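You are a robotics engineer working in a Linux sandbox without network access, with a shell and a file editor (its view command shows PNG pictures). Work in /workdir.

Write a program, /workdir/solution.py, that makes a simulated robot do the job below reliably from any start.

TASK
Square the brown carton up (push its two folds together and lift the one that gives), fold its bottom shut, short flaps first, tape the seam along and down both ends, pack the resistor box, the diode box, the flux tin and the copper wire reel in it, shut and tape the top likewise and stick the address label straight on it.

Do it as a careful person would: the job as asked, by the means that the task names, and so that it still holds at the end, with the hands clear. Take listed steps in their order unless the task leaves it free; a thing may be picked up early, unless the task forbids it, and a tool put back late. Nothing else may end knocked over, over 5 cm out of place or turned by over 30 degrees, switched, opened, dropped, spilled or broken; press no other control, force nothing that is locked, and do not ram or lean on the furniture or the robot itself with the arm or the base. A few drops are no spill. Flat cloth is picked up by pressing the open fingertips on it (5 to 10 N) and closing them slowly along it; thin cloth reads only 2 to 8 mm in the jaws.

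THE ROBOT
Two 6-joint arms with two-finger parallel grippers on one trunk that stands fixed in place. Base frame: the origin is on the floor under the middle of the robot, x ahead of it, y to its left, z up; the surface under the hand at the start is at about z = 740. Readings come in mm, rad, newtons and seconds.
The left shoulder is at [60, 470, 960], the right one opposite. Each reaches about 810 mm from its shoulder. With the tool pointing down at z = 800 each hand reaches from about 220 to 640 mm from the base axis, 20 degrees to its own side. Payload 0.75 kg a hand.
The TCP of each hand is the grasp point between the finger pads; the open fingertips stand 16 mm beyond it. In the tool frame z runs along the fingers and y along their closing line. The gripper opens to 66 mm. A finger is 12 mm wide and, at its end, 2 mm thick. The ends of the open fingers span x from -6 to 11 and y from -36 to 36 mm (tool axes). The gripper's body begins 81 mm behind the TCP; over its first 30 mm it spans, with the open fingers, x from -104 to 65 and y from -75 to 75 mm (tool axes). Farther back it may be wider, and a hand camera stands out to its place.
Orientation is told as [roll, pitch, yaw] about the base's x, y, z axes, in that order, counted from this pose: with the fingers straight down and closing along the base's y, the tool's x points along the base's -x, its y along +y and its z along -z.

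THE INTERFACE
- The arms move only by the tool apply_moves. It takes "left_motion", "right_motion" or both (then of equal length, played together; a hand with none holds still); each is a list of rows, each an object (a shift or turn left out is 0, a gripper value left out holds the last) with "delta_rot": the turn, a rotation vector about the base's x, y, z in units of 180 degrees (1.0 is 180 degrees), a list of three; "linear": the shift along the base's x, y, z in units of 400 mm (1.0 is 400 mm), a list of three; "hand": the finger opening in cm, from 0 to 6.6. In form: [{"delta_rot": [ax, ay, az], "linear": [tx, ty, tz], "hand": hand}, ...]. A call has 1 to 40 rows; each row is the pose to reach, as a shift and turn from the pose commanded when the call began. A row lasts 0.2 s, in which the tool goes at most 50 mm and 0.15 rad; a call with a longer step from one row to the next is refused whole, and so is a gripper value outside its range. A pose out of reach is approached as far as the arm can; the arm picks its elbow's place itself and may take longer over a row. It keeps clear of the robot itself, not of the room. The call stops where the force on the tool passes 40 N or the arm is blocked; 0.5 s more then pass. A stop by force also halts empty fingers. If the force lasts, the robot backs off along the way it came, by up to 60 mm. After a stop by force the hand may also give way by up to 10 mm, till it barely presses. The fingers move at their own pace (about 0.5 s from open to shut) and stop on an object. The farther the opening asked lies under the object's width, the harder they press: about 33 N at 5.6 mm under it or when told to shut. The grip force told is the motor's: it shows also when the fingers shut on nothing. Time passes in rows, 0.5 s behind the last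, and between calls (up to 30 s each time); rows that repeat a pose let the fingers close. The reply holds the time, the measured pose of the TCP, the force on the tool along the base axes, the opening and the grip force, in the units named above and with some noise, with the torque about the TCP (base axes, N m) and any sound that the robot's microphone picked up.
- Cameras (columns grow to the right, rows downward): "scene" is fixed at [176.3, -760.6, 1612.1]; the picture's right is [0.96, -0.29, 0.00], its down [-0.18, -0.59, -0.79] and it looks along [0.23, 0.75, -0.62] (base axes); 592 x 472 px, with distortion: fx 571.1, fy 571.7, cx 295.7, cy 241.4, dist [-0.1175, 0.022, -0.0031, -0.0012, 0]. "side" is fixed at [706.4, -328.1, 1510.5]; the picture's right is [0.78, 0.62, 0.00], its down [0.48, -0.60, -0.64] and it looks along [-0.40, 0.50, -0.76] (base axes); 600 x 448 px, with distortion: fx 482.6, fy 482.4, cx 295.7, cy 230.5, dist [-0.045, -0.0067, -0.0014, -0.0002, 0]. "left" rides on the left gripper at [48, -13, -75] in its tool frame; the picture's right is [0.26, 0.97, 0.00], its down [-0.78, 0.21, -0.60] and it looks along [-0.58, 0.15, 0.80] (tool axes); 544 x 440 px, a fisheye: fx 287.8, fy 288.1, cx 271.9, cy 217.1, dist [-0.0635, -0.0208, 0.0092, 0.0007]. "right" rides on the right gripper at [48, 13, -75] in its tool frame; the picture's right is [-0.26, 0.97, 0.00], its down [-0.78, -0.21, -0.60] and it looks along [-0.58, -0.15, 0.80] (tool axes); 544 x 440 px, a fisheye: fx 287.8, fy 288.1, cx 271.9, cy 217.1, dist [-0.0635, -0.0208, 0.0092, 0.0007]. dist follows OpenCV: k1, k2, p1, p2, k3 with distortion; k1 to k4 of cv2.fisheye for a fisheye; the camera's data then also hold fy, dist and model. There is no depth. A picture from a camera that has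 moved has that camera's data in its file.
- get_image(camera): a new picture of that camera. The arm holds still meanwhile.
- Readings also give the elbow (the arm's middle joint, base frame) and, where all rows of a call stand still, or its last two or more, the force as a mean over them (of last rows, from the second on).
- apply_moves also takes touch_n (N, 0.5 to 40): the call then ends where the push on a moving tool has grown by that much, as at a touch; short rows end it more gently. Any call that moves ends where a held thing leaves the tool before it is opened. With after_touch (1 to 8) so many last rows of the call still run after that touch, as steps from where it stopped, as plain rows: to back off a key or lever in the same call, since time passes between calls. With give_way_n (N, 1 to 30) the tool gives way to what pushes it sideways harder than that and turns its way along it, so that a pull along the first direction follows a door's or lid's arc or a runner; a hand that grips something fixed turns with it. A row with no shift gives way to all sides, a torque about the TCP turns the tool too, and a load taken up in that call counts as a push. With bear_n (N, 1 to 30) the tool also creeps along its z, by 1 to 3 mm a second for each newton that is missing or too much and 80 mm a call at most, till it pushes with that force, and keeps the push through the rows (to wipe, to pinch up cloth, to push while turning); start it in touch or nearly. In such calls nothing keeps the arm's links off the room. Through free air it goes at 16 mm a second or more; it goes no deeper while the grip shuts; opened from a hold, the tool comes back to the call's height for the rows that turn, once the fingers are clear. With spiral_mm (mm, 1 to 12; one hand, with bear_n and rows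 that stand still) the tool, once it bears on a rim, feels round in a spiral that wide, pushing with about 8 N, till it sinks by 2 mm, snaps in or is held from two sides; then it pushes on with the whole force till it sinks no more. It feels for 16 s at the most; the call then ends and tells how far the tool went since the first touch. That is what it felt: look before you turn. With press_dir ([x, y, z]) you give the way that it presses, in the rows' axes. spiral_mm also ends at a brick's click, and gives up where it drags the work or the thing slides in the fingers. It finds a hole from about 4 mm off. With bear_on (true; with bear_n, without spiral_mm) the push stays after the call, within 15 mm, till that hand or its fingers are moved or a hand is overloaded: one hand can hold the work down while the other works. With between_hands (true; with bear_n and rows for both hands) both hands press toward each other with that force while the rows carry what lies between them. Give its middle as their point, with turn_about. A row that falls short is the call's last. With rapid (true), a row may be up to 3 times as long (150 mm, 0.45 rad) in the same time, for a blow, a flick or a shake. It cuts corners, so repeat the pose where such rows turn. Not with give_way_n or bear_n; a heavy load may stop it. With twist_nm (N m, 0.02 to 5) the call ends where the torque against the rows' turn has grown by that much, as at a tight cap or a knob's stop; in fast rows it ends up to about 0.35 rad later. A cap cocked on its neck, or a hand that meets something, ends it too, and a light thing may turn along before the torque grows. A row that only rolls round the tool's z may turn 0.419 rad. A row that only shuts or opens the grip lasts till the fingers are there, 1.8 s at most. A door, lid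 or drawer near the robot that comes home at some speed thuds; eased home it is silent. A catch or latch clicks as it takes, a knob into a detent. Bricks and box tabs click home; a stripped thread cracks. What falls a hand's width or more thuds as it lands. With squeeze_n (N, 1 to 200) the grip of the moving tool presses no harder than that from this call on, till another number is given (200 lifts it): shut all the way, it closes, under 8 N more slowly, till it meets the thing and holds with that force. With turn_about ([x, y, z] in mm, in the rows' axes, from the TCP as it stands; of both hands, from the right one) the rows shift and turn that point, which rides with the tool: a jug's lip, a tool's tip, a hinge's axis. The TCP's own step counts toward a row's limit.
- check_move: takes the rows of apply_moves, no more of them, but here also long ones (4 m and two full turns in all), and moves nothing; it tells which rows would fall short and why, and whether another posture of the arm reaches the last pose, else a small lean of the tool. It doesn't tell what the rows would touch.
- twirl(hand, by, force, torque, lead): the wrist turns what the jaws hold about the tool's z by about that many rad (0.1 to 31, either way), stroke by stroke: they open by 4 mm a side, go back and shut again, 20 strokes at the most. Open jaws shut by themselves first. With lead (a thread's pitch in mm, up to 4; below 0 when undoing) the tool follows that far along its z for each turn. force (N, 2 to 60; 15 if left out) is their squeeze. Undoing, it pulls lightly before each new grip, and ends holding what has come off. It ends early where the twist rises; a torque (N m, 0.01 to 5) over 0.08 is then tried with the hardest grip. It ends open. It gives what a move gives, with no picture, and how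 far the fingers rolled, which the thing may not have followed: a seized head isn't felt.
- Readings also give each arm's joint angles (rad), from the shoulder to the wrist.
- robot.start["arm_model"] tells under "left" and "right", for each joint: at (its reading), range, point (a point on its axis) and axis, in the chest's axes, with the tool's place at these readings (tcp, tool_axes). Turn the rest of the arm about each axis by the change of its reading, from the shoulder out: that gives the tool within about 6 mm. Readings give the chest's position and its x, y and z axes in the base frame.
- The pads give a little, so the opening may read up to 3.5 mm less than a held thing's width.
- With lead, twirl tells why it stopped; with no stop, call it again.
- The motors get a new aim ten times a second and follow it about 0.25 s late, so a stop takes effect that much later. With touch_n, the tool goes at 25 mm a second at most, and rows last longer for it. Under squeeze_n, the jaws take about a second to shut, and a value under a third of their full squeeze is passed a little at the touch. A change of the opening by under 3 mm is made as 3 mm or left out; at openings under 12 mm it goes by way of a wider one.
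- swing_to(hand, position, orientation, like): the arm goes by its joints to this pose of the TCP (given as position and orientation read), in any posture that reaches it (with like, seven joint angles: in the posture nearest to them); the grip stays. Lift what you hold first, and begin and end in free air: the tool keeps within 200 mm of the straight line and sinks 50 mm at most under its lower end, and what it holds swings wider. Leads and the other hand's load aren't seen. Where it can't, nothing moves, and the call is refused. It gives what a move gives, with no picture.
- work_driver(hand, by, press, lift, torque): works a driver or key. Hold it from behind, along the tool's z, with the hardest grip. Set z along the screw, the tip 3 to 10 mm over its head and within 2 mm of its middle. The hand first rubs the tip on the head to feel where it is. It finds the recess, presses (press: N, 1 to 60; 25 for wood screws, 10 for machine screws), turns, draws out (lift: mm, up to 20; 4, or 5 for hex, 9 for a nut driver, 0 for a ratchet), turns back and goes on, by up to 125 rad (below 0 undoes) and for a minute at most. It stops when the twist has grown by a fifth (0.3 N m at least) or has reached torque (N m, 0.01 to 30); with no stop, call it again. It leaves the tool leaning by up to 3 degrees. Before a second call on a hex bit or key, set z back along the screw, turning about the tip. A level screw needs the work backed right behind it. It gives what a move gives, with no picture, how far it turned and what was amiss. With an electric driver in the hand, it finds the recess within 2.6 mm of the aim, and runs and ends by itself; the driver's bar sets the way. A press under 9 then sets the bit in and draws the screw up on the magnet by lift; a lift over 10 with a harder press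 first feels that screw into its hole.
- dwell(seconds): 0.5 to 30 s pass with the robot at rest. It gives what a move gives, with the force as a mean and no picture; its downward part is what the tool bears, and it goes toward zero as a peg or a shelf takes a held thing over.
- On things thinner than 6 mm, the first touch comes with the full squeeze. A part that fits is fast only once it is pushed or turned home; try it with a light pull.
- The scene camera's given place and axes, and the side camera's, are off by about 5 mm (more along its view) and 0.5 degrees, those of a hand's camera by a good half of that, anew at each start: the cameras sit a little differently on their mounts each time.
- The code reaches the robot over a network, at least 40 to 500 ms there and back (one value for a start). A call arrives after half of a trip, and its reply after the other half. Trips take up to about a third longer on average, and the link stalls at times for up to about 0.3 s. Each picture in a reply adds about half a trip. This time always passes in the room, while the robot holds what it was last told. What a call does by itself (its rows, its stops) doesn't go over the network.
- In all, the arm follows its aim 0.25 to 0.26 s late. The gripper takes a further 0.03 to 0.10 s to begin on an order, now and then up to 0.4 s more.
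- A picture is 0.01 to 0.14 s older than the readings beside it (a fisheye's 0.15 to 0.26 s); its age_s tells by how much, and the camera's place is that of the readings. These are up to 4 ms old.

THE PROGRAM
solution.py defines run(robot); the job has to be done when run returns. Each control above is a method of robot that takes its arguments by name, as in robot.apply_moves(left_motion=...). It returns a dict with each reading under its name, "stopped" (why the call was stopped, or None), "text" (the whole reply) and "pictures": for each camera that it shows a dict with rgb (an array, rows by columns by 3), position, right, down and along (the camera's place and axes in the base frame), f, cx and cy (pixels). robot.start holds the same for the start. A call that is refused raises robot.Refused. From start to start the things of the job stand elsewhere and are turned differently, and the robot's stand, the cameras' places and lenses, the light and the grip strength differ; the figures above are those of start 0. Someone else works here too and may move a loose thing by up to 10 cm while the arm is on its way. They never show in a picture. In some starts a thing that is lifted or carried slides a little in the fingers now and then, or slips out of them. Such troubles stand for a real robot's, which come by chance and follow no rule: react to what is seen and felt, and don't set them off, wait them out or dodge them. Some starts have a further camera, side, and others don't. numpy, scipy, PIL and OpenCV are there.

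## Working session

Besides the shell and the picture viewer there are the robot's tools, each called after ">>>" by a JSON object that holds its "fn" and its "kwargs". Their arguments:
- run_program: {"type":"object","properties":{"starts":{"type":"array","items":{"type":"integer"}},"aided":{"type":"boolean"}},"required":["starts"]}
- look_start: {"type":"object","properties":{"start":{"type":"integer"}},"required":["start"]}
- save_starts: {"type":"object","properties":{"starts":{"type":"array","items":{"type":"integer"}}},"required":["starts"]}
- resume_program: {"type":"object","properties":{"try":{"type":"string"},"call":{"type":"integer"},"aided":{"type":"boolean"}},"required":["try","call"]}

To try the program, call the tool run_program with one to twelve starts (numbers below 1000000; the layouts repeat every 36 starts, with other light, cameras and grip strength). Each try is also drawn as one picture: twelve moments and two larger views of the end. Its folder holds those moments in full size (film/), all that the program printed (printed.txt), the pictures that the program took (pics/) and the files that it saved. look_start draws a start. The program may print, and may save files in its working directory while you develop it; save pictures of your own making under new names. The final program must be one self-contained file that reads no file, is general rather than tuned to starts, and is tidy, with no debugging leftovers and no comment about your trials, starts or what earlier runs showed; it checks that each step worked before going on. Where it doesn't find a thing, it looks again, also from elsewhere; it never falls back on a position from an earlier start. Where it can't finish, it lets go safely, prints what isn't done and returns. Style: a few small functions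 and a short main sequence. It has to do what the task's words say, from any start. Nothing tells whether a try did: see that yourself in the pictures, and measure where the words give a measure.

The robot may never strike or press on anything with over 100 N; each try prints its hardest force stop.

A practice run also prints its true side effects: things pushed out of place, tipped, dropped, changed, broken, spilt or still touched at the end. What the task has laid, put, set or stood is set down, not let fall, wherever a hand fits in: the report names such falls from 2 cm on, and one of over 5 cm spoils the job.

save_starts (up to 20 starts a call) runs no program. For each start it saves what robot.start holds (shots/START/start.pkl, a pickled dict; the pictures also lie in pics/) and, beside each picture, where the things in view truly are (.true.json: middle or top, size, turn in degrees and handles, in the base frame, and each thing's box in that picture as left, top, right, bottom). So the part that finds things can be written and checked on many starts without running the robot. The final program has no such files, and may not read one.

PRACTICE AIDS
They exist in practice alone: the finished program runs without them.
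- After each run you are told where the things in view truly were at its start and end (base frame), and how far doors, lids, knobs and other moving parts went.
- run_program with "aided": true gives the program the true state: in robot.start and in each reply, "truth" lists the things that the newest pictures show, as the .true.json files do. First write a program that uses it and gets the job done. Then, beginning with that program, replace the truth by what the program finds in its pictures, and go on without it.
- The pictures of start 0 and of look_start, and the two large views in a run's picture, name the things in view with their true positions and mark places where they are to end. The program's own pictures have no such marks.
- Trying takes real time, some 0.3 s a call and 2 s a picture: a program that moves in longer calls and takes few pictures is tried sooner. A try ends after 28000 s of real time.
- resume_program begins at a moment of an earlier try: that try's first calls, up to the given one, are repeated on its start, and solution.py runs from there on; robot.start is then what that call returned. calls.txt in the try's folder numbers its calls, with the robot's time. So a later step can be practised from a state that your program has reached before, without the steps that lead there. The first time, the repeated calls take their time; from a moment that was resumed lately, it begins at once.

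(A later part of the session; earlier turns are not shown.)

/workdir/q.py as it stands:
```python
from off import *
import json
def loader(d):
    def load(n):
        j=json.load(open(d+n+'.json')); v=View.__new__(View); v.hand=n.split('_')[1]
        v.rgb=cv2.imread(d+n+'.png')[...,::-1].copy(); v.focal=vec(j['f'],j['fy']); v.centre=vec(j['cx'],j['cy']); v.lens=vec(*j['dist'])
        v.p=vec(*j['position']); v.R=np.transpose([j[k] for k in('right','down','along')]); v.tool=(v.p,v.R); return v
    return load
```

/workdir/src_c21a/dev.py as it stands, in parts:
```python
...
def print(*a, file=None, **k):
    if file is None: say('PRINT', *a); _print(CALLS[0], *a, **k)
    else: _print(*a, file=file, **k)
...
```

>>> {"fn": "run_program", "kwargs": {"starts": [4114,4115,4116,4117,4118,4119,4120,4121,4122,4123,4124,4140]}}

```text
start 4114: the program ran to its end; ended at 1564 s after 795 calls; force stops 0; side effects: none; picture: runs/141_start4114/film.png
truly, at the start (base frame, mm): resistor box middle [327.0, 11.0, 755.0], turned -165.0 degrees; brown carton inside top [353.0, 342.0, 818.0], turned -92.0 degrees; diode box middle [430.0, -3.0, 754.0], turned -24.0 degrees; flux tin middle [439.0, -119.0, 753.0], turned -100.0 degrees; copper wire reel middle [298.0, -91.0, 756.0], turned 58.0 degrees; address label middle [556.0, -50.0, 815.0], turned -118.0 degrees; red tape gun middle [429.0, 537.0, 769.0], turned 0.0 degrees; brown carton left wall middle [399.0, 376.0, 748.0], turned to 2.0 degrees (shut 90.0, open 0.0); brown carton left bottom flap middle [314.0, 379.0, 748.0], turned to 0.0 degrees (shut 90.0, open 0.0); brown carton front bottom flap middle [309.0, 344.0, 742.0], turned to 0.0 degrees (shut 90.0, open 0.0); brown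 carton left top flap middle [484.0, 372.0, 748.0], turned to 0.0 degrees (shut 90.0, open 0.0); brown carton front top flap middle [487.0, 337.0, 742.0], turned to 0.0 degrees (shut 90.0, open 0.0); brown carton right bottom flap middle [306.0, 159.0, 744.0], turned to -0.0 degrees (shut 90.0, open 0.0); brown carton back wall middle [392.0, 191.0, 751.0], turned to 178.0 degrees (shut 90.0, open 0.0); brown carton back bottom flap middle [303.0, 194.0, 751.0], turned to 0.0 degrees (shut 90.0, open 0.0); black banana plug middle [329.0, -192.0, 746.0], turned 90.0 degrees
truly, at the end (base frame, mm): brown carton middle [418.0, 117.0, 792.0], turned -147.0 degrees; resistor box middle [369.0, 138.0, 761.0], turned 123.0 degrees; brown carton inside top [377.0, 182.0, 748.0], turned -147.0 degrees; diode box middle [416.0, 159.0, 760.0], turned -57.0 degrees; flux tin middle [315.0, 188.0, 760.0], turned 58.0 degrees; copper wire reel middle [364.0, 224.0, 762.0], turned 169.0 degrees; address label middle [391.0, 151.0, 845.0], turned -57.0 degrees; green banana plug middle [298.0, -225.0, 746.0], turned 90.0 degrees; red banana plug middle [360.0, -227.0, 746.0], turned 90.0 degrees; black banana plug middle [329.0, -192.0, 746.0], turned 90.0 degrees; brown carton back top flap middle [350.0, 211.0, 843.0], turned to 90.2 degrees (shut 90.0, open 0.0); blue banana plug middle [391.0, -189.0, 746.0], turned 90.0 degrees; yellow banana plug middle [422.0, -223.0, 746.0], turned 90.0 degrees; brown carton left top flap middle [437.0, 219.0, 833.0], turned to 98.7 degrees (shut 90.0, open 0.0); brown carton back wall middle [330.0, 243.0, 792.0], turned to 92.5 degrees (shut 90.0, open 0.0); red tape gun middle [430.0, 536.0, 769.0], turned 0.0 degrees
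truly, parts that move: brown carton left wall turns from 90 (shut) to 0 (open) degrees: 2 at the start, 2 to 135 on the way, 87.5 at the end; brown carton left bottom flap turns from 90 (shut) to 0 (open) degrees: 0 at the start, 0 to 165.5 on the way, 89.7 at the end; brown carton front bottom flap turns from 90 (shut) to 0 (open) degrees: 0 at the start, -1.5 to 90.5 on the way, 90 at the end; brown carton left top flap turns from 90 (shut) to 0 (open) degrees: 0 at the start, -9 to 166.8 on the way, 98.7 at the end; brown carton front top flap turns from 90 (shut) to 0 (open) degrees: 0 at the start, -97.1 to 90.6 on the way, 90.6 at the end; brown carton right bottom flap turns from 90 (shut) to 0 (open) degrees: -0 at the start, -0 to 172 on the way, 89.7 at the end; brown carton back wall turns from 90 (shut) to 0 (open) degrees: 178 at the start, 45 to 178 on the way, 92.5 at the end; brown carton back bottom flap turns from 90 (shut) to 0 (open) degrees: 0 at the start, -8.2 to 90.7 on the way, 90 at the end

start 4115: the program ran to its end; ended at 1882 s after 850 calls; force stops 0; side effects: none; picture: runs/141_start4115/film.png
truly, at the start (base frame, mm): resistor box middle [330.0, 131.0, 755.0], turned -6.0 degrees; brown carton inside top [471.0, 393.0, 818.0], turned -90.0 degrees; diode box middle [440.0, 62.0, 754.0], turned 129.0 degrees; flux tin middle [408.0, -56.0, 753.0], turned -114.0 degrees; copper wire reel middle [310.0, -6.0, 756.0], turned -13.0 degrees; address label middle [550.0, 47.0, 815.0], turned -80.0 degrees; brown carton left bottom flap middle [430.0, 428.0, 748.0], turned to 0.0 degrees (shut 90.0, open 0.0); brown carton front bottom flap middle [426.0, 392.0, 742.0], turned to 0.0 degrees (shut 90.0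, open 0.0); red tape gun middle [433.0, 597.0, 769.0], turned 1.0 degrees; brown carton left wall middle [515.0, 428.0, 748.0], turned to 2.0 degrees (shut 90.0, open 0.0); wiring chart middle [687.0, -340.0, 894.0], turned -90.0 degrees; brown carton back bottom flap middle [427.0, 243.0, 751.0], turned to 0.0 degrees (shut 90.0, open 0.0); brown carton left top flap middle [600.0, 429.0, 748.0], turned to 0.0 degrees (shut 90.0, open 0.0); brown carton front top flap middle [604.0, 394.0, 742.0], turned to 0.0 degrees (shut 90.0, open 0.0); brown carton right bottom flap middle [432.0, 207.0, 744.0], turned to -0.0 degrees (shut 90.0, open 0.0); brown carton back wall middle [516.0, 243.0, 751.0], turned to 178.0 degrees (shut 90.0, open 0.0)
truly, at the end (base frame, mm): brown carton middle [417.0, 123.0, 792.0], turned -147.0 degrees; resistor box middle [365.0, 142.0, 762.0], turned -54.0 degrees; brown carton inside top [376.0, 187.0, 748.0], turned -147.0 degrees; diode box middle [417.0, 167.0, 760.0], turned 121.0 degrees; flux tin middle [321.0, 202.0, 760.0], turned 77.0 degrees; copper wire reel middle [366.0, 233.0, 762.0], turned -140.0 degrees; address label middle [390.0, 159.0, 845.0], turned -56.0 degrees; green banana plug middle [298.0, -175.0, 746.0], turned 90.0 degrees; red banana plug middle [360.0, -177.0, 746.0], turned 90.0 degrees; brown carton back top flap middle [349.0, 216.0, 843.0], turned to 90.2 degrees (shut 90.0, open 0.0); black banana plug middle [329.0, -142.0, 746.0], turned 90.0 degrees; yellow banana plug middle [422.0, -173.0, 746.0], turned 90.0 degrees; brown carton left top flap middle [436.0, 224.0, 835.0], turned to 96.4 degrees (shut 90.0, open 0.0); blue banana plug middle [391.0, -139.0, 746.0], turned 90.0 degrees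; brown carton back wall middle [328.0, 248.0, 792.0], turned to 92.6 degrees (shut 90.0, open 0.0); brown carton left wall middle [466.0, 246.0, 792.0], turned to 87.4 degrees (shut 90.0, open 0.0)
truly, parts that move: brown carton left bottom flap turns from 90 (shut) to 0 (open) degrees: 0 at the start, 0 to 164 on the way, 89.7 at the end; brown carton front bottom flap turns from 90 (shut) to 0 (open) degrees: 0 at the start, -1.5 to 90.5 on the way, 90 at the end; brown carton left wall turns from 90 (shut) to 0 (open) degrees: 2 at the start, 2 to 135 on the way, 87.4 at the end; brown carton back bottom flap turns from 90 (shut) to 0 (open) degrees: 0 at the start, -6.2 to 90.6 on the way, 90 at the end; brown carton left top flap turns from 90 (shut) to 0 (open) degrees: 0 at the start, -6 to 164.4 on the way, 96.4 at the end; brown carton front top flap turns from 90 (shut) to 0 (open) degrees: 0 at the start, -91.4 to 90.5 on the way, 90.5 at the end; brown carton right bottom flap turns from 90 (shut) to 0 (open) degrees: -0 at the start, -0 to 163.9 on the way, 89.7 at the end; brown carton back wall turns from 90 (shut) to 0 (open) degrees: 178 at the start, 45 to 178 on the way, 92.6 at the end

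start 4116: the program ran to its end; ended at 1914 s after 819 calls; force stops 0; side effects: none; picture: runs/141_start4116/film.png
truly, at the start (base frame, mm): resistor box middle [322.0, 54.0, 755.0], turned -87.0 degrees; brown carton inside top [395.0, 395.0, 818.0], turned -90.0 degrees; diode box middle [410.0, 62.0, 754.0], turned -94.0 degrees; flux tin middle [455.0, -38.0, 753.0], turned -156.0 degrees; copper wire reel middle [320.0, -46.0, 756.0], turned -90.0 degrees; address label middle [545.0, 25.0, 815.0], turned -90.0 degrees; brown carton left bottom flap middle [355.0, 430.0, 748.0], turned to 0.0 degrees (shut 90.0, open 0.0); brown carton front bottom flap middle [351.0, 395.0, 742.0], turned to 0.0 degrees (shut 90.0, open 0.0); brown carton left wall middle [440.0, 430.0, 748.0], turned to 2.0 degrees (shut 90.0, open 0.0); red tape gun middle [443.0, 600.0, 769.0], turned 0.0 degrees; brown carton left top flap middle [525.0, 430.0, 748.0], turned to 0.0 degrees (shut 90.0, open 0.0); brown carton front top flap middle [529.0, 395.0, 742.0], turned to 0.0 degrees (shut 90.0, open 0.0); brown carton back bottom flap middle [351.0, 245.0, 751.0], turned to 0.0 degrees (shut 90.0, open 0.0); brown carton back wall middle [440.0, 245.0, 751.0], turned to 178.0 degrees (shut 90.0, open 0.0); wiring chart middle [688.0, -340.0, 894.0], turned -90.0 degrees; brown carton right wall middle [440.0, 210.0, 744.0], turned to 2.0 degrees (shut 90.0, open 0.0)
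truly, at the end (base frame, mm): brown carton middle [434.0, 122.0, 792.0], turned -146.0 degrees; resistor box middle [385.0, 142.0, 761.0], turned -53.0 degrees; brown carton inside top [392.0, 185.0, 748.0], turned -146.0 degrees; diode box middle [436.0, 166.0, 760.0], turned -55.0 degrees; flux tin middle [336.0, 199.0, 760.0], turned -21.0 degrees; copper wire reel middle [379.0, 229.0, 762.0], turned 24.0 degrees; address label middle [407.0, 156.0, 845.0], turned -56.0 degrees; green banana plug middle [298.0, -174.0, 746.0], turned 90.0 degrees; red banana plug middle [360.0, -176.0, 746.0], turned 90.0 degrees; brown carton back top flap middle [365.0, 214.0, 843.0], turned to 90.1 degrees (shut 90.0, open 0.0); black banana plug middle [329.0, -141.0, 746.0], turned 90.0 degrees; brown carton left top flap middle [451.0, 223.0, 836.0], turned to 94.6 degrees (shut 90.0, open 0.0); yellow banana plug middle [422.0, -172.0, 746.0], turned 90.0 degrees; brown carton back wall middle [343.0, 245.0, 792.0], turned to 92.5 degrees (shut 90.0, open 0.0); blue banana plug middle [391.0, -138.0, 746.0], turned 90.0 degrees; brown carton front top flap middle [413.0, 153.0, 843.0], turned to 90.5 degrees (shut 90.0, open 0.0)
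truly, parts that move: brown carton left bottom flap turns from 90 (shut) to 0 (open) degrees: 0 at the start, 0 to 168.3 on the way, 89.7 at the end; brown carton front bottom flap turns from 90 (shut) to 0 (open) degrees: 0 at the start, -3 to 90.6 on the way, 90 at the end; brown carton left wall turns from 90 (shut) to 0 (open) degrees: 2 at the start, 2 to 135 on the way, 87.5 at the end; brown carton left top flap turns from 90 (shut) to 0 (open) degrees: 0 at the start, -5.3 to 166 on the way, 94.6 at the end; brown carton front top flap turns from 90 (shut) to 0 (open) degrees: 0 at the start, -91 to 90.5 on the way, 90.5 at the end; brown carton back bottom flap turns from 90 (shut) to 0 (open) degrees: 0 at the start, -6.9 to 90.6 on the way, 90 at the end; brown carton back wall turns from 90 (shut) to 0 (open) degrees: 178 at the start, 45 to 178 on the way, 92.5 at the end; brown carton right wall turns from 90 (shut) to 0 (open) degrees: 2 at the start, 2 to 135 on the way, 87.5 at the end

start 4117: the program ran to its end; ended at 1596 s after 802 calls; force stops 0; side effects: none; picture: runs/141_start4117/film.png
truly, at the start (base frame, mm): resistor box middle [296.0, 14.0, 755.0], turned 74.0 degrees; brown carton inside top [395.0, 345.0, 818.0], turned -90.0 degrees; diode box middle [450.0, 29.0, 754.0], turned 63.0 degrees; flux tin middle [406.0, -80.0, 753.0], turned -90.0 degrees; copper wire reel middle [320.0, -96.0, 756.0], turned -90.0 degrees; address label middle [545.0, -25.0, 815.0], turned -90.0 degrees; brown carton left bottom flap middle [355.0, 380.0, 748.0], turned to 0.0 degrees (shut 90.0, open 0.0); brown carton left wall middle [440.0, 380.0, 748.0], turned to 2.0 degrees (shut 90.0, open 0.0); brown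 carton front bottom flap middle [351.0, 345.0, 742.0], turned to 0.0 degrees (shut 90.0, open 0.0); brown carton left top flap middle [525.0, 380.0, 748.0], turned to 0.0 degrees (shut 90.0, open 0.0); brown carton front top flap middle [529.0, 345.0, 742.0], turned to 0.0 degrees (shut 90.0, open 0.0); red tape gun middle [444.0, 550.0, 769.0], turned 0.0 degrees; brown carton back bottom flap middle [351.0, 195.0, 751.0], turned to 0.0 degrees (shut 90.0, open 0.0); brown carton back wall middle [440.0, 195.0, 751.0], turned to 178.0 degrees (shut 90.0, open 0.0); brown carton right bottom flap middle [355.0, 160.0, 744.0], turned to -0.0 degrees (shut 90.0, open 0.0); brown carton right wall middle [440.0, 160.0, 744.0], turned to 2.0 degrees (shut 90.0, open 0.0)
truly, at the end (base frame, mm): brown carton middle [422.0, 127.0, 792.0], turned -145.0 degrees; resistor box middle [372.0, 146.0, 761.0], turned -54.0 degrees; brown carton inside top [378.0, 190.0, 748.0], turned -145.0 degrees; diode box middle [424.0, 175.0, 760.0], turned 125.0 degrees; flux tin middle [327.0, 200.0, 759.0], turned 117.0 degrees; copper wire reel middle [368.0, 234.0, 762.0], turned 140.0 degrees; address label middle [395.0, 166.0, 845.0], turned -55.0 degrees; green banana plug middle [298.0, -225.0, 746.0], turned 90.0 degrees; red banana plug middle [360.0, -227.0, 746.0], turned 90.0 degrees; black banana plug middle [329.0, -192.0, 746.0], turned 90.0 degrees; blue banana plug middle [391.0, -189.0, 746.0], turned 90.0 degrees; brown carton back top flap middle [351.0, 218.0, 843.0], turned to 90.2 degrees (shut 90.0, open 0.0); yellow banana plug middle [422.0, -223.0, 746.0], turned 90.0 degrees; brown carton left top flap middle [437.0, 229.0, 836.0], turned to 95.1 degrees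 (shut 90.0, open 0.0); brown carton back wall middle [329.0, 249.0, 792.0], turned to 92.6 degrees (shut 90.0, open 0.0); red tape gun middle [438.0, 548.0, 769.0], turned 0.0 degrees
truly, parts that move: brown carton left bottom flap turns from 90 (shut) to 0 (open) degrees: 0 at the start, 0 to 169 on the way, 89.7 at the end; brown carton left wall turns from 90 (shut) to 0 (open) degrees: 2 at the start, 2 to 135 on the way, 87.4 at the end; brown carton front bottom flap turns from 90 (shut) to 0 (open) degrees: 0 at the start, -2.2 to 90.5 on the way, 90 at the end; brown carton left top flap turns from 90 (shut) to 0 (open) degrees: 0 at the start, -5.3 to 159.7 on the way, 95.1 at the end; brown carton front top flap turns from 90 (shut) to 0 (open) degrees: 0 at the start, -93 to 90.5 on the way, 90.5 at the end; brown carton back bottom flap turns from 90 (shut) to 0 (open) degrees: 0 at the start, -7.1 to 90.5 on the way, 90 at the end; brown carton back wall turns from 90 (shut) to 0 (open) degrees: 178 at the start, 45 to 178 on the way, 92.6 at the end; brown carton right bottom flap turns from 90 (shut) to 0 (open) degrees: -0 at the start, -0 to 162.7 on the way, 89.7 at the end

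start 4118: the program ran to its end; ended at 1860 s after 1002 calls; force stops 0; side effects: none; picture: runs/141_start4118/film.png
truly, at the start (base frame, mm): resistor box middle [314.0, 34.0, 755.0], turned -155.0 degrees; brown carton inside top [334.0, 362.0, 818.0], turned -82.0 degrees; diode box middle [443.0, 73.0, 754.0], turned -96.0 degrees; flux tin middle [428.0, -26.0, 753.0], turned 62.0 degrees; copper wire reel middle [306.0, -54.0, 756.0], turned 167.0 degrees; address label middle [555.0, 65.0, 815.0], turned -79.0 degrees; brown carton left wall middle [373.0, 403.0, 748.0], turned to 2.0 degrees (shut 90.0, open 0.0); brown carton left bottom flap middle [289.0, 391.0, 748.0], turned to 0.0 degrees (shut 90.0, open 0.0); brown carton front bottom flap middle [290.0, 355.0, 742.0], turned to 0.0 degrees (shut 90.0, open 0.0); brown carton left top flap middle [457.0, 415.0, 748.0], turned to 0.0 degrees (shut 90.0, open 0.0); wiring chart middle [687.0, -340.0, 894.0], turned -90.0 degrees; brown carton front top flap middle [466.0, 380.0, 742.0], turned to 0.0 degrees (shut 90.0, open 0.0); red tape gun middle [424.0, 594.0, 769.0], turned -4.0 degrees; brown carton back wall middle [399.0, 219.0, 751.0], turned to 178.0 degrees (shut 90.0, open 0.0); brown carton back bottom flap middle [311.0, 207.0, 751.0], turned to 0.0 degrees (shut 90.0, open 0.0); brown carton back top flap middle [487.0, 232.0, 751.0], turned to 0.0 degrees (shut 90.0, open 0.0)
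truly, at the end (base frame, mm): brown carton middle [427.0, 122.0, 792.0], turned -147.0 degrees; resistor box middle [375.0, 143.0, 761.0], turned -54.0 degrees; brown carton inside top [385.0, 186.0, 748.0], turned -147.0 degrees; diode box middle [429.0, 168.0, 760.0], turned -54.0 degrees; flux tin middle [328.0, 202.0, 760.0], turned 176.0 degrees; copper wire reel middle [373.0, 230.0, 762.0], turned -79.0 degrees; address label middle [401.0, 159.0, 845.0], turned -56.0 degrees; green banana plug middle [298.0, -175.0, 746.0], turned 90.0 degrees; red banana plug middle [360.0, -177.0, 746.0], turned 90.0 degrees; brown carton back top flap middle [358.0, 215.0, 843.0], turned to 90.3 degrees (shut 90.0, open 0.0); black banana plug middle [329.0, -142.0, 746.0], turned 90.0 degrees; yellow banana plug middle [422.0, -173.0, 746.0], turned 90.0 degrees; brown carton left top flap middle [445.0, 224.0, 834.0], turned to 97.0 degrees (shut 90.0, open 0.0); blue banana plug middle [391.0, -139.0, 746.0], turned 90.0 degrees; brown carton back wall middle [337.0, 247.0, 792.0], turned to 92.6 degrees (shut 90.0, open 0.0); red tape gun middle [422.0, 592.0, 769.0], turned -4.0 degrees
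truly, parts that move: brown carton left wall turns from 90 (shut) to 0 (open) degrees: 2 at the start, 2 to 135 on the way, 87.4 at the end; brown carton left bottom flap turns from 90 (shut) to 0 (open) degrees: 0 at the start, 0 to 163 on the way, 89.7 at the end; brown carton front bottom flap turns from 90 (shut) to 0 (open) degrees: 0 at the start, -2.5 to 90.4 on the way, 90 at the end; brown carton left top flap turns from 90 (shut) to 0 (open) degrees: 0 at the start, -7.2 to 163 on the way, 97 at the end; brown carton front top flap turns from 90 (shut) to 0 (open) degrees: 0 at the start, -89.2 to 90.5 on the way, 90.5 at the end; brown carton back wall turns from 90 (shut) to 0 (open) degrees: 178 at the start, 45 to 178 on the way, 92.6 at the end; brown carton back bottom flap turns from 90 (shut) to 0 (open) degrees: 0 at the start, -6.2 to 90.5 on the way, 90 at the end; brown carton back top flap turns from 90 (shut) to 0 (open) degrees: 0 at the start, -93.5 to 90.5 on the way, 90.3 at the end
square the carton up: a fingertip slides over its fold
square the carton up: a fingertip slides over its fold
square the carton up: a fingertip slides over its fold

start 4119: the program ran to its end; ended at 1575 s after 820 calls; force stops 0; side effects: none; picture: runs/141_start4119/film.png
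truly, at the start (base frame, mm): resistor box middle [300.0, -3.0, 755.0], turned 63.0 degrees; brown carton inside top [414.0, 323.0, 818.0], turned -98.0 degrees; diode box middle [398.0, -7.0, 754.0], turned -88.0 degrees; flux tin middle [393.0, -95.0, 753.0], turned 74.0 degrees; copper wire reel middle [286.0, -109.0, 756.0], turned -88.0 degrees; address label middle [504.0, -41.0, 815.0], turned -86.0 degrees; label feeder middle [530.0, -39.0, 777.0], turned -86.0 degrees; blue banana plug middle [341.0, -189.0, 746.0], turned 90.0 degrees; black banana plug middle [279.0, -192.0, 746.0], turned 90.0 degrees; brown carton left wall middle [464.0, 351.0, 748.0], turned to 2.0 degrees (shut 90.0, open 0.0); brown carton left bottom flap middle [380.0, 364.0, 748.0], turned to 0.0 degrees (shut 90.0, open 0.0); yellow banana plug middle [372.0, -223.0, 746.0], turned 90.0 degrees; brown carton front bottom flap middle [371.0, 330.0, 742.0], turned to 0.0 degrees (shut 90.0, open 0.0); red banana plug middle [310.0, -227.0, 746.0], turned 90.0 degrees; brown carton right bottom flap middle [347.0, 146.0, 744.0], turned to -0.0 degrees (shut 90.0, open 0.0); brown carton right wall middle [431.0, 133.0, 744.0], turned to 2.0 degrees (shut 90.0, open 0.0)
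truly, at the end (base frame, mm): brown carton middle [429.0, 124.0, 792.0], turned -146.0 degrees; diode box middle [428.0, 166.0, 760.0], turned -57.0 degrees; flux tin middle [323.0, 199.0, 760.0], turned -111.0 degrees; copper wire reel middle [374.0, 235.0, 762.0], turned 143.0 degrees; address label middle [401.0, 159.0, 845.0], turned -55.0 degrees; red banana plug middle [310.0, -227.0, 746.0], turned 90.0 degrees; green banana plug middle [248.0, -225.0, 746.0], turned 90.0 degrees; black banana plug middle [279.0, -192.0, 746.0], turned 90.0 degrees; yellow banana plug middle [372.0, -223.0, 746.0], turned 90.0 degrees; blue banana plug middle [341.0, -189.0, 746.0], turned 90.0 degrees; brown carton back top flap middle [359.0, 216.0, 843.0], turned to 90.2 degrees (shut 90.0, open 0.0); brown carton left top flap middle [446.0, 225.0, 835.0], turned to 96.7 degrees (shut 90.0, open 0.0); brown carton back wall middle [338.0, 248.0, 792.0], turned to 92.5 degrees (shut 90.0, open 0.0); red tape gun middle [440.0, 537.0, 769.0], turned 0.0 degrees; brown carton front top flap middle [408.0, 155.0, 843.0], turned to 90.5 degrees (shut 90.0, open 0.0); brown carton left wall middle [476.0, 248.0, 792.0], turned to 87.5 degrees (shut 90.0, open 0.0)
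truly, parts that move: brown carton left wall turns from 90 (shut) to 0 (open) degrees: 2 at the start, 2 to 135 on the way, 87.5 at the end; brown carton left bottom flap turns from 90 (shut) to 0 (open) degrees: 0 at the start, 0 to 162.6 on the way, 89.7 at the end; brown carton front bottom flap turns from 90 (shut) to 0 (open) degrees: 0 at the start, -2.6 to 90.5 on the way, 90 at the end; brown carton right bottom flap turns from 90 (shut) to 0 (open) degrees: -0 at the start, -0 to 166.6 on the way, 89.7 at the end; brown carton right wall turns from 90 (shut) to 0 (open) degrees: 2 at the start, 2 to 135 on the way, 87.5 at the end; brown carton back bottom flap turns from 90 (shut) to 0 (open) degrees: 0 at the start, -6.3 to 90.6 on the way, 90 at the end; brown carton back wall turns from 90 (shut) to 0 (open) degrees: 178 at the start, 45 to 178 on the way, 92.5 at the end; brown carton back top flap turns from 90 (shut) to 0 (open) degrees: 0 at the start, -94.6 to 90.5 on the way, 90.2 at the end

start 4120: the program ran to its end; ended at 1894 s after 958 calls; force stops 0; side effects: none; picture: runs/141_start4120/film.png
truly, at the start (base frame, mm): resistor box middle [337.0, 94.0, 755.0], turned -112.0 degrees; brown carton inside top [427.0, 410.0, 818.0], turned -100.0 degrees; diode box middle [450.0, 80.0, 754.0], turned 122.0 degrees; flux tin middle [446.0, -62.0, 753.0], turned 159.0 degrees; copper wire reel middle [327.0, -61.0, 756.0], turned -68.0 degrees; address label middle [561.0, -16.0, 815.0], turned -116.0 degrees; brown carton left bottom flap middle [393.0, 451.0, 748.0], turned to 0.0 degrees (shut 90.0, open 0.0); brown carton front bottom flap middle [383.0, 417.0, 742.0], turned to 0.0 degrees (shut 90.0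, open 0.0); brown carton left wall middle [477.0, 436.0, 748.0], turned to 2.0 degrees (shut 90.0, open 0.0); brown carton back bottom flap middle [357.0, 270.0, 751.0], turned to 0.0 degrees (shut 90.0, open 0.0); red tape gun middle [445.0, 603.0, 769.0], turned -1.0 degrees; brown carton right bottom flap middle [355.0, 235.0, 744.0], turned to -0.0 degrees (shut 90.0, open 0.0); brown carton back wall middle [445.0, 254.0, 751.0], turned to 178.0 degrees (shut 90.0, open 0.0); brown carton left top flap middle [561.0, 422.0, 748.0], turned to 0.0 degrees (shut 90.0, open 0.0); brown carton front top flap middle [558.0, 386.0, 742.0], turned to 0.0 degrees (shut 90.0, open 0.0); brown carton right wall middle [438.0, 219.0, 744.0], turned to 2.0 degrees (shut 90.0, open 0.0)
truly, at the end (base frame, mm): brown carton middle [421.0, 126.0, 792.0], turned -146.0 degrees; resistor box middle [371.0, 148.0, 761.0], turned -53.0 degrees; brown carton inside top [378.0, 190.0, 748.0], turned -146.0 degrees; diode box middle [421.0, 174.0, 760.0], turned 126.0 degrees; copper wire reel middle [369.0, 230.0, 762.0], turned 37.0 degrees; address label middle [393.0, 159.0, 845.0], turned -55.0 degrees; green banana plug middle [298.0, -175.0, 746.0], turned 90.0 degrees; red banana plug middle [360.0, -177.0, 746.0], turned 90.0 degrees; brown carton back top flap middle [351.0, 218.0, 843.0], turned to 90.3 degrees (shut 90.0, open 0.0); black banana plug middle [329.0, -142.0, 746.0], turned 90.0 degrees; yellow banana plug middle [422.0, -173.0, 746.0], turned 90.0 degrees; brown carton left top flap middle [438.0, 228.0, 834.0], turned to 97.8 degrees (shut 90.0, open 0.0); blue banana plug middle [391.0, -139.0, 746.0], turned 90.0 degrees; brown carton back wall middle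 [330.0, 250.0, 792.0], turned to 92.6 degrees (shut 90.0, open 0.0); brown carton front top flap middle [400.0, 158.0, 843.0], turned to 90.5 degrees (shut 90.0, open 0.0); brown carton left wall middle [468.0, 251.0, 792.0], turned to 87.4 degrees (shut 90.0, open 0.0)
truly, parts that move: brown carton left bottom flap turns from 90 (shut) to 0 (open) degrees: 0 at the start, 0 to 170.2 on the way, 89.7 at the end; brown carton front bottom flap turns from 90 (shut) to 0 (open) degrees: 0 at the start, -2.3 to 90.6 on the way, 90 at the end; brown carton left wall turns from 90 (shut) to 0 (open) degrees: 2 at the start, 2 to 135 on the way, 87.4 at the end; brown carton back bottom flap turns from 90 (shut) to 0 (open) degrees: 0 at the start, -8.5 to 90.6 on the way, 90 at the end; brown carton right bottom flap turns from 90 (shut) to 0 (open) degrees: -0 at the start, -0 to 165.5 on the way, 89.7 at the end; brown carton back wall turns from 90 (shut) to 0 (open) degrees: 178 at the start, 45 to 178 on the way, 92.6 at the end; brown carton left top flap turns from 90 (shut) to 0 (open) degrees: 0 at the start, -8.9 to 164.2 on the way, 97.8 at the end; brown carton front top flap turns from 90 (shut) to 0 (open) degrees: 0 at the start, -97.5 to 90.5 on the way, 90.5 at the end
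square the carton up: a finger has slipped off its fold
square the carton up: a finger has slipped off its fold
pack the goods: it is not in the fingers

start 4121: the program ran to its end; ended at 2003 s after 900 calls; force stops 0; side effects: none; picture: runs/141_start4121/film.png
truly, at the start (base frame, mm): resistor box middle [407.0, 38.0, 755.0], turned -97.0 degrees; brown carton inside top [458.0, 343.0, 818.0], turned -87.0 degrees; diode box middle [493.0, 31.0, 754.0], turned 30.0 degrees; flux tin middle [467.0, -61.0, 753.0], turned -115.0 degrees; copper wire reel middle [352.0, -98.0, 756.0], turned -175.0 degrees; address label middle [610.0, -43.0, 815.0], turned -72.0 degrees; brown carton left bottom flap middle [417.0, 376.0, 748.0], turned to 0.0 degrees (shut 90.0, open 0.0); brown carton front bottom flap middle [414.0, 341.0, 742.0], turned to 0.0 degrees (shut 90.0, open 0.0); brown carton back bottom flap middle [421.0, 191.0, 751.0], turned to 0.0 degrees (shut 90.0, open 0.0); brown carton left wall middle [501.0, 380.0, 748.0], turned to 2.0 degrees (shut 90.0, open 0.0); brown carton back wall middle [510.0, 195.0, 751.0], turned to 178.0 degrees (shut 90.0, open 0.0); brown carton right wall middle [511.0, 159.0, 744.0], turned to 2.0 degrees (shut 90.0, open 0.0); brown carton left top flap middle [586.0, 383.0, 748.0], turned to 0.0 degrees (shut 90.0, open 0.0); brown carton front top flap middle [592.0, 349.0, 742.0], turned to 0.0 degrees (shut 90.0, open 0.0); red tape gun middle [485.0, 555.0, 769.0], turned 0.0 degrees; brown carton back top flap middle [598.0, 199.0, 751.0], turned to 0.0 degrees (shut 90.0, open 0.0)
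truly, at the end (base frame, mm): brown carton middle [419.0, 125.0, 792.0], turned -147.0 degrees; resistor box middle [370.0, 146.0, 761.0], turned -56.0 degrees; brown carton inside top [378.0, 189.0, 748.0], turned -147.0 degrees; diode box middle [415.0, 171.0, 760.0], turned 123.0 degrees; flux tin middle [323.0, 206.0, 760.0], turned -29.0 degrees; copper wire reel middle [370.0, 231.0, 762.0], turned 24.0 degrees; address label middle [391.0, 160.0, 845.0], turned -57.0 degrees; green banana plug middle [348.0, -225.0, 746.0], turned 90.0 degrees; black banana plug middle [379.0, -192.0, 746.0], turned 90.0 degrees; red banana plug middle [410.0, -227.0, 746.0], turned 90.0 degrees; brown carton back top flap middle [352.0, 219.0, 843.0], turned to 90.2 degrees (shut 90.0, open 0.0); blue banana plug middle [441.0, -189.0, 746.0], turned 90.0 degrees; brown carton back wall middle [331.0, 251.0, 792.0], turned to 92.5 degrees (shut 90.0, open 0.0); brown carton left top flap middle [438.0, 226.0, 835.0], turned to 95.8 degrees (shut 90.0, open 0.0); yellow banana plug middle [472.0, -223.0, 746.0], turned 90.0 degrees; brown carton front top flap middle [399.0, 157.0, 843.0], turned to 90.5 degrees (shut 90.0, open 0.0)
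truly, parts that move: brown carton left bottom flap turns from 90 (shut) to 0 (open) degrees: 0 at the start, 0 to 164.6 on the way, 89.7 at the end; brown carton front bottom flap turns from 90 (shut) to 0 (open) degrees: 0 at the start, 0 to 90.5 on the way, 90 at the end; brown carton back bottom flap turns from 90 (shut) to 0 (open) degrees: 0 at the start, -7.9 to 90.6 on the way, 90 at the end; brown carton left wall turns from 90 (shut) to 0 (open) degrees: 2 at the start, 2 to 135 on the way, 87.5 at the end; brown carton back wall turns from 90 (shut) to 0 (open) degrees: 178 at the start, 45 to 178 on the way, 92.5 at the end; brown carton right wall turns from 90 (shut) to 0 (open) degrees: 2 at the start, 2 to 135 on the way, 87.5 at the end; brown carton left top flap turns from 90 (shut) to 0 (open) degrees: 0 at the start, -8.7 to 163.9 on the way, 95.8 at the end; brown carton front top flap turns from 90 (shut) to 0 (open) degrees: 0 at the start, -97.2 to 90.5 on the way, 90.5 at the end
pack the goods: it is not in the fingers

start 4122: the program ran to its end; ended at 1637 s after 766 calls; force stops 0; side effects: none; picture: runs/141_start4122/film.png
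truly, at the start (base frame, mm): resistor box middle [325.0, 7.0, 755.0], turned -105.0 degrees; brown carton inside top [364.0, 343.0, 818.0], turned -98.0 degrees; diode box middle [444.0, 5.0, 754.0], turned 0.0 degrees; flux tin middle [417.0, -90.0, 753.0], turned -132.0 degrees; copper wire reel middle [336.0, -118.0, 756.0], turned -172.0 degrees; address label middle [542.0, -64.0, 815.0], turned -73.0 degrees; brown carton front bottom flap middle [320.0, 349.0, 742.0], turned to 0.0 degrees (shut 90.0, open 0.0); brown carton left bottom flap middle [329.0, 383.0, 748.0], turned to 0.0 degrees (shut 90.0, open 0.0); brown carton back bottom flap middle [299.0, 201.0, 751.0], turned to 0.0 degrees (shut 90.0, open 0.0); brown carton left wall middle [413.0, 372.0, 748.0], turned to 2.0 degrees (shut 90.0, open 0.0); brown carton back wall middle [387.0, 188.0, 751.0], turned to 178.0 degrees (shut 90.0, open 0.0); brown carton right wall middle [382.0, 153.0, 744.0], turned to 2.0 degrees (shut 90.0, open 0.0); brown carton left top flap middle [497.0, 360.0, 748.0], turned to 0.0 degrees (shut 90.0, open 0.0); brown carton front top flap middle [496.0, 324.0, 742.0], turned to 0.0 degrees (shut 90.0, open 0.0); brown carton back top flap middle [475.0, 176.0, 751.0], turned to 0.0 degrees (shut 90.0, open 0.0); brown carton right top flap middle [466.0, 142.0, 744.0], turned to -0.0 degrees (shut 90.0, open 0.0)
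truly, at the end (base frame, mm): brown carton middle [409.0, 121.0, 792.0], turned -147.0 degrees; resistor box middle [359.0, 145.0, 761.0], turned -54.0 degrees; brown carton inside top [367.0, 186.0, 748.0], turned -147.0 degrees; diode box middle [409.0, 168.0, 760.0], turned -56.0 degrees; flux tin middle [308.0, 198.0, 760.0], turned 34.0 degrees; copper wire reel middle [355.0, 230.0, 762.0], turned 15.0 degrees; address label middle [381.0, 156.0, 845.0], turned -56.0 degrees; green banana plug middle [298.0, -225.0, 746.0], turned 90.0 degrees; red banana plug middle [360.0, -227.0, 746.0], turned 90.0 degrees; black banana plug middle [329.0, -192.0, 746.0], turned 90.0 degrees; brown carton back top flap middle [340.0, 214.0, 843.0], turned to 90.3 degrees (shut 90.0, open 0.0); blue banana plug middle [391.0, -189.0, 746.0], turned 90.0 degrees; yellow banana plug middle [422.0, -223.0, 746.0], turned 90.0 degrees; brown carton left top flap middle [426.0, 223.0, 835.0], turned to 96.1 degrees (shut 90.0, open 0.0); brown carton back wall middle [319.0, 246.0, 792.0], turned to 92.5 degrees (shut 90.0, open 0.0); brown carton left wall middle [457.0, 245.0, 792.0], turned to 87.5 degrees (shut 90.0, open 0.0)
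truly, parts that move: brown carton front bottom flap turns from 90 (shut) to 0 (open) degrees: 0 at the start, -1.5 to 90.5 on the way, 90 at the end; brown carton left bottom flap turns from 90 (shut) to 0 (open) degrees: 0 at the start, 0 to 164.1 on the way, 89.7 at the end; brown carton back bottom flap turns from 90 (shut) to 0 (open) degrees: 0 at the start, -7.3 to 90.6 on the way, 90 at the end; brown carton left wall turns from 90 (shut) to 0 (open) degrees: 2 at the start, 2 to 135 on the way, 87.5 at the end; brown carton back wall turns from 90 (shut) to 0 (open) degrees: 178 at the start, 45 to 178 on the way, 92.5 at the end; brown carton right wall turns from 90 (shut) to 0 (open) degrees: 2 at the start, 2 to 135 on the way, 87.5 at the end; brown carton left top flap turns from 90 (shut) to 0 (open) degrees: 0 at the start, -10 to 164.5 on the way, 96.1 at the end; brown carton front top flap turns from 90 (shut) to 0 (open) degrees: 0 at the start, -95.7 to 90.5 on the way, 90.5 at the end

start 4123: the program ran to its end; ended at 1824 s after 879 calls; force stops 0; side effects: none; picture: runs/141_start4123/film.png
truly, at the start (base frame, mm): resistor box middle [322.0, 27.0, 755.0], turned -10.0 degrees; brown carton inside top [393.0, 340.0, 818.0], turned -87.0 degrees; diode box middle [448.0, 18.0, 754.0], turned -138.0 degrees; flux tin middle [478.0, -74.0, 753.0], turned -55.0 degrees; copper wire reel middle [348.0, -57.0, 756.0], turned 129.0 degrees; address label middle [589.0, -52.0, 815.0], turned -71.0 degrees; brown carton left bottom flap middle [351.0, 374.0, 748.0], turned to 0.0 degrees (shut 90.0, open 0.0); red tape gun middle [428.0, 538.0, 769.0], turned -1.0 degrees; brown carton left wall middle [436.0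, 377.0, 748.0], turned to 2.0 degrees (shut 90.0, open 0.0); brown carton front bottom flap middle [349.0, 338.0, 742.0], turned to 0.0 degrees (shut 90.0, open 0.0); brown carton left top flap middle [521.0, 381.0, 748.0], turned to 0.0 degrees (shut 90.0, open 0.0); brown carton front top flap middle [527.0, 346.0, 742.0], turned to 0.0 degrees (shut 90.0, open 0.0); brown carton back bottom flap middle [356.0, 189.0, 751.0], turned to 0.0 degrees (shut 90.0, open 0.0); brown carton back wall middle [445.0, 193.0, 751.0], turned to 178.0 degrees (shut 90.0, open 0.0); black banana plug middle [329.0, -192.0, 746.0], turned 90.0 degrees; brown carton right bottom flap middle [361.0, 154.0, 744.0], turned to -0.0 degrees (shut 90.0, open 0.0)
truly, at the end (base frame, mm): brown carton middle [420.0, 118.0, 792.0], turned -148.0 degrees; resistor box middle [369.0, 139.0, 761.0], turned 125.0 degrees; brown carton inside top [379.0, 183.0, 748.0], turned -148.0 degrees; diode box middle [422.0, 163.0, 760.0], turned -56.0 degrees; flux tin middle [315.0, 189.0, 760.0], turned 85.0 degrees; copper wire reel middle [369.0, 224.0, 762.0], turned -122.0 degrees; address label middle [394.0, 153.0, 845.0], turned -58.0 degrees; green banana plug middle [298.0, -225.0, 746.0], turned 90.0 degrees; red banana plug middle [360.0, -227.0, 746.0], turned 90.0 degrees; black banana plug middle [329.0, -192.0, 746.0], turned 90.0 degrees; blue banana plug middle [391.0, -189.0, 746.0], turned 90.0 degrees; brown carton back top flap middle [353.0, 212.0, 843.0], turned to 90.3 degrees (shut 90.0, open 0.0); yellow banana plug middle [422.0, -223.0, 746.0], turned 90.0 degrees; brown carton left top flap middle [439.0, 220.0, 834.0], turned to 97.2 degrees (shut 90.0, open 0.0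); brown carton back wall middle [332.0, 245.0, 792.0], turned to 92.5 degrees (shut 90.0, open 0.0); red tape gun middle [436.0, 532.0, 769.0], turned 0.0 degrees
truly, parts that move: brown carton left bottom flap turns from 90 (shut) to 0 (open) degrees: 0 at the start, 0 to 165 on the way, 89.7 at the end; brown carton left wall turns from 90 (shut) to 0 (open) degrees: 2 at the start, 2 to 135 on the way, 87.5 at the end; brown carton front bottom flap turns from 90 (shut) to 0 (open) degrees: 0 at the start, -1.5 to 90.5 on the way, 90 at the end; brown carton left top flap turns from 90 (shut) to 0 (open) degrees: 0 at the start, -9.4 to 165.2 on the way, 97.2 at the end; brown carton front top flap turns from 90 (shut) to 0 (open) degrees: 0 at the start, -97.9 to 90.5 on the way, 90.5 at the end; brown carton back bottom flap turns from 90 (shut) to 0 (open) degrees: 0 at the start, -7.9 to 90.6 on the way, 90 at the end; brown carton back wall turns from 90 (shut) to 0 (open) degrees: 178 at the start, 45 to 178 on the way, 92.5 at the end; brown carton right bottom flap turns from 90 (shut) to 0 (open) degrees: -0 at the start, -0 to 165.4 on the way, 89.7 at the end

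start 4124: the program ran to its end; ended at 1761 s after 836 calls; force stops 1, the hardest at 40 N; side effects: none; picture: runs/141_start4124/film.png
truly, at the start (base frame, mm): resistor box middle [341.0, 6.0, 755.0], turned -85.0 degrees; brown carton inside top [356.0, 352.0, 818.0], turned -91.0 degrees; diode box middle [430.0, -1.0, 754.0], turned 12.0 degrees; flux tin middle [426.0, -81.0, 753.0], turned 2.0 degrees; copper wire reel middle [338.0, -101.0, 756.0], turned 170.0 degrees; address label middle [549.0, 13.0, 815.0], turned -102.0 degrees; brown carton right bottom flap middle [313.0, 168.0, 744.0], turned to -0.0 degrees (shut 90.0, open 0.0); brown carton left bottom flap middle [317.0, 388.0, 748.0], turned to 0.0 degrees (shut 90.0, open 0.0); brown carton back bottom flap middle [310.0, 203.0, 751.0], turned to 0.0 degrees (shut 90.0, open 0.0); brown carton left wall middle [402.0, 386.0, 748.0], turned to 2.0 degrees (shut 90.0, open 0.0); brown carton front bottom flap middle [312.0, 353.0, 742.0], turned to 0.0 degrees (shut 90.0, open 0.0); brown carton right wall middle [398.0, 166.0, 744.0], turned to 2.0 degrees (shut 90.0, open 0.0); brown carton back wall middle [399.0, 201.0, 751.0], turned to 178.0 degrees (shut 90.0, open 0.0); brown carton left top flap middle [486.0, 385.0, 748.0], turned to 0.0 degrees (shut 90.0, open 0.0); brown carton front top flap middle [490.0, 350.0, 742.0], turned to 0.0 degrees (shut 90.0, open 0.0); black banana plug middle [329.0, -191.0, 746.0], turned 90.0 degrees
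truly, at the end (base frame, mm): brown carton middle [440.0, 124.0, 792.0], turned -146.0 degrees; resistor box middle [386.0, 144.0, 762.0], turned -57.0 degrees; brown carton inside top [397.0, 188.0, 748.0], turned -146.0 degrees; diode box middle [443.0, 173.0, 760.0], turned -54.0 degrees; flux tin middle [341.0, 204.0, 760.0], turned 164.0 degrees; copper wire reel middle [386.0, 233.0, 762.0], turned 25.0 degrees; address label middle [410.0, 162.0, 845.0], turned -55.0 degrees; green banana plug middle [298.0, -224.0, 746.0], turned 90.0 degrees; red banana plug middle [360.0, -226.0, 746.0], turned 90.0 degrees; black banana plug middle [329.0, -191.0, 746.0], turned 90.0 degrees; brown carton back top flap middle [370.0, 216.0, 843.0], turned to 90.1 degrees (shut 90.0, open 0.0); blue banana plug middle [391.0, -188.0, 746.0], turned 90.0 degrees; yellow banana plug middle [422.0, -222.0, 746.0], turned 90.0 degrees; brown carton left top flap middle [456.0, 226.0, 835.0], turned to 96.1 degrees (shut 90.0, open 0.0); brown carton back wall middle [349.0, 248.0, 792.0], turned to 92.6 degrees (shut 90.0, open 0.0); red tape gun middle [437.0, 551.0, 769.0], turned -2.0 degrees
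truly, parts that move: brown carton right bottom flap turns from 90 (shut) to 0 (open) degrees: -0 at the start, -0 to 161.8 on the way, 89.7 at the end; brown carton left bottom flap turns from 90 (shut) to 0 (open) degrees: 0 at the start, 0 to 164.6 on the way, 89.7 at the end; brown carton back bottom flap turns from 90 (shut) to 0 (open) degrees: 0 at the start, -6.6 to 90.4 on the way, 90 at the end; brown carton left wall turns from 90 (shut) to 0 (open) degrees: 2 at the start, 2 to 135 on the way, 87.4 at the end; brown carton front bottom flap turns from 90 (shut) to 0 (open) degrees: 0 at the start, -1.5 to 90.5 on the way, 90 at the end; brown carton right wall turns from 90 (shut) to 0 (open) degrees: 2 at the start, 2 to 135 on the way, 87.4 at the end; brown carton back wall turns from 90 (shut) to 0 (open) degrees: 178 at the start, 45 to 178 on the way, 92.6 at the end; brown carton left top flap turns from 90 (shut) to 0 (open) degrees: 0 at the start, -7.4 to 160.2 on the way, 96.1 at the end
pack the goods: stopped in row 7 (left hand): the force on the tool passed its limit at 40 N (the readings are from after the stop); the commanded pose is now the measured one

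start 4140: the program ran to its end; ended at 1930 s after 892 calls; force stops 0; side effects: none; picture: runs/141_start4140/film.png
truly, at the start (base frame, mm): resistor box middle [322.0, 143.0, 755.0], turned 92.0 degrees; brown carton inside top [443.0, 332.0, 818.0], turned -81.0 degrees; diode box middle [362.0, 37.0, 754.0], turned -105.0 degrees; flux tin middle [406.0, -71.0, 753.0], turned -173.0 degrees; copper wire reel middle [324.0, -79.0, 756.0], turned 95.0 degrees; address label middle [490.0, -16.0, 815.0], turned -94.0 degrees; brown carton right bottom flap middle [432.0, 143.0, 744.0], turned to -0.0 degrees (shut 90.0, open 0.0); brown carton back bottom flap middle [422.0, 177.0, 751.0], turned to 0.0 degrees (shut 90.0, open 0.0); label feeder middle [516.0, -18.0, 777.0], turned -94.0 degrees; black banana plug middle [329.0, -192.0, 746.0], turned 90.0 degrees; blue banana plug middle [391.0, -189.0, 746.0], turned 90.0 degrees; green banana plug middle [298.0, -225.0, 746.0], turned 90.0 degrees; red tape gun middle [452.0, 548.0, 769.0], turned 3.0 degrees; red banana plug middle [360.0, -227.0, 746.0], turned 90.0 degrees; brown carton left bottom flap middle [398.0, 360.0, 748.0], turned to 0.0 degrees (shut 90.0, open 0.0); brown carton right wall middle [516.0, 155.0, 744.0], turned to 2.0 degrees (shut 90.0, open 0.0)
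truly, at the end (base frame, mm): brown carton middle [421.0, 121.0, 792.0], turned -147.0 degrees; resistor box middle [372.0, 142.0, 761.0], turned -56.0 degrees; brown carton inside top [379.0, 185.0, 748.0], turned -147.0 degrees; diode box middle [424.0, 168.0, 760.0], turned 126.0 degrees; flux tin middle [327.0, 194.0, 760.0], turned -47.0 degrees; copper wire reel middle [370.0, 228.0, 762.0], turned -32.0 degrees; address label middle [393.0, 158.0, 845.0], turned -54.0 degrees; green banana plug middle [298.0, -225.0, 746.0], turned 90.0 degrees; red banana plug middle [360.0, -227.0, 746.0], turned 90.0 degrees; black banana plug middle [329.0, -192.0, 746.0], turned 90.0 degrees; brown carton back top flap middle [352.0, 214.0, 843.0], turned to 90.1 degrees (shut 90.0, open 0.0); blue banana plug middle [391.0, -189.0, 746.0], turned 90.0 degrees; yellow banana plug middle [422.0, -223.0, 746.0], turned 90.0 degrees; brown carton left top flap middle [439.0, 223.0, 835.0], turned to 96.4 degrees (shut 90.0, open 0.0); brown carton back wall middle [331.0, 246.0, 792.0], turned to 92.6 degrees (shut 90.0, open 0.0); red tape gun middle [446.0, 545.0, 769.0], turned 2.0 degrees
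truly, parts that move: brown carton right bottom flap turns from 90 (shut) to 0 (open) degrees: -0 at the start, -0 to 167.1 on the way, 89.7 at the end; brown carton back bottom flap turns from 90 (shut) to 0 (open) degrees: 0 at the start, -6.6 to 90.6 on the way, 90 at the end; brown carton left bottom flap turns from 90 (shut) to 0 (open) degrees: 0 at the start, 0 to 164 on the way, 89.7 at the end; brown carton right wall turns from 90 (shut) to 0 (open) degrees: 2 at the start, 2 to 135 on the way, 87.4 at the end; brown carton back wall turns from 90 (shut) to 0 (open) degrees: 178 at the start, 45 to 178 on the way, 92.6 at the end; brown carton front bottom flap turns from 90 (shut) to 0 (open) degrees: 0 at the start, -1.5 to 90.5 on the way, 90 at the end; brown carton left wall turns from 90 (shut) to 0 (open) degrees: 2 at the start, 2 to 135 on the way, 87.4 at the end; brown carton back top flap turns from 90 (shut) to 0 (open) degrees: 0 at the start, -96.5 to 90.5 on the way, 90.1 at the end
```

```bash
cd /workdir; cat endv.py | head -30; python3 endv.py 141; python3 -c "
from PIL import Image; print(Image.open('v/a.png').size)"
```

```text
import sys
from q import *
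ims=[]
for d in sorted(glob.glob(f'runs/{sys.argv[1]}_start*')):
    f=sorted(glob.glob(d+'/pics/*_left.png'),key=lambda f:int(f.split('/')[-1].split('_')[0]))[-1]
    a=cv2.imread(f)[...,::-1][:230,110:440]
    b=cv2.imread(d+'/film.png')[...,::-1][700:860,160:330]
    im=np.hstack([cv2.resize(a,(230,160),interpolation=cv2.INTER_AREA),b]); cv2.putText(im,d[-4:],(2,14),0,.5,(0,255,0),1); ims.append(im)
mont(ims,3)
(1200, 640)
```

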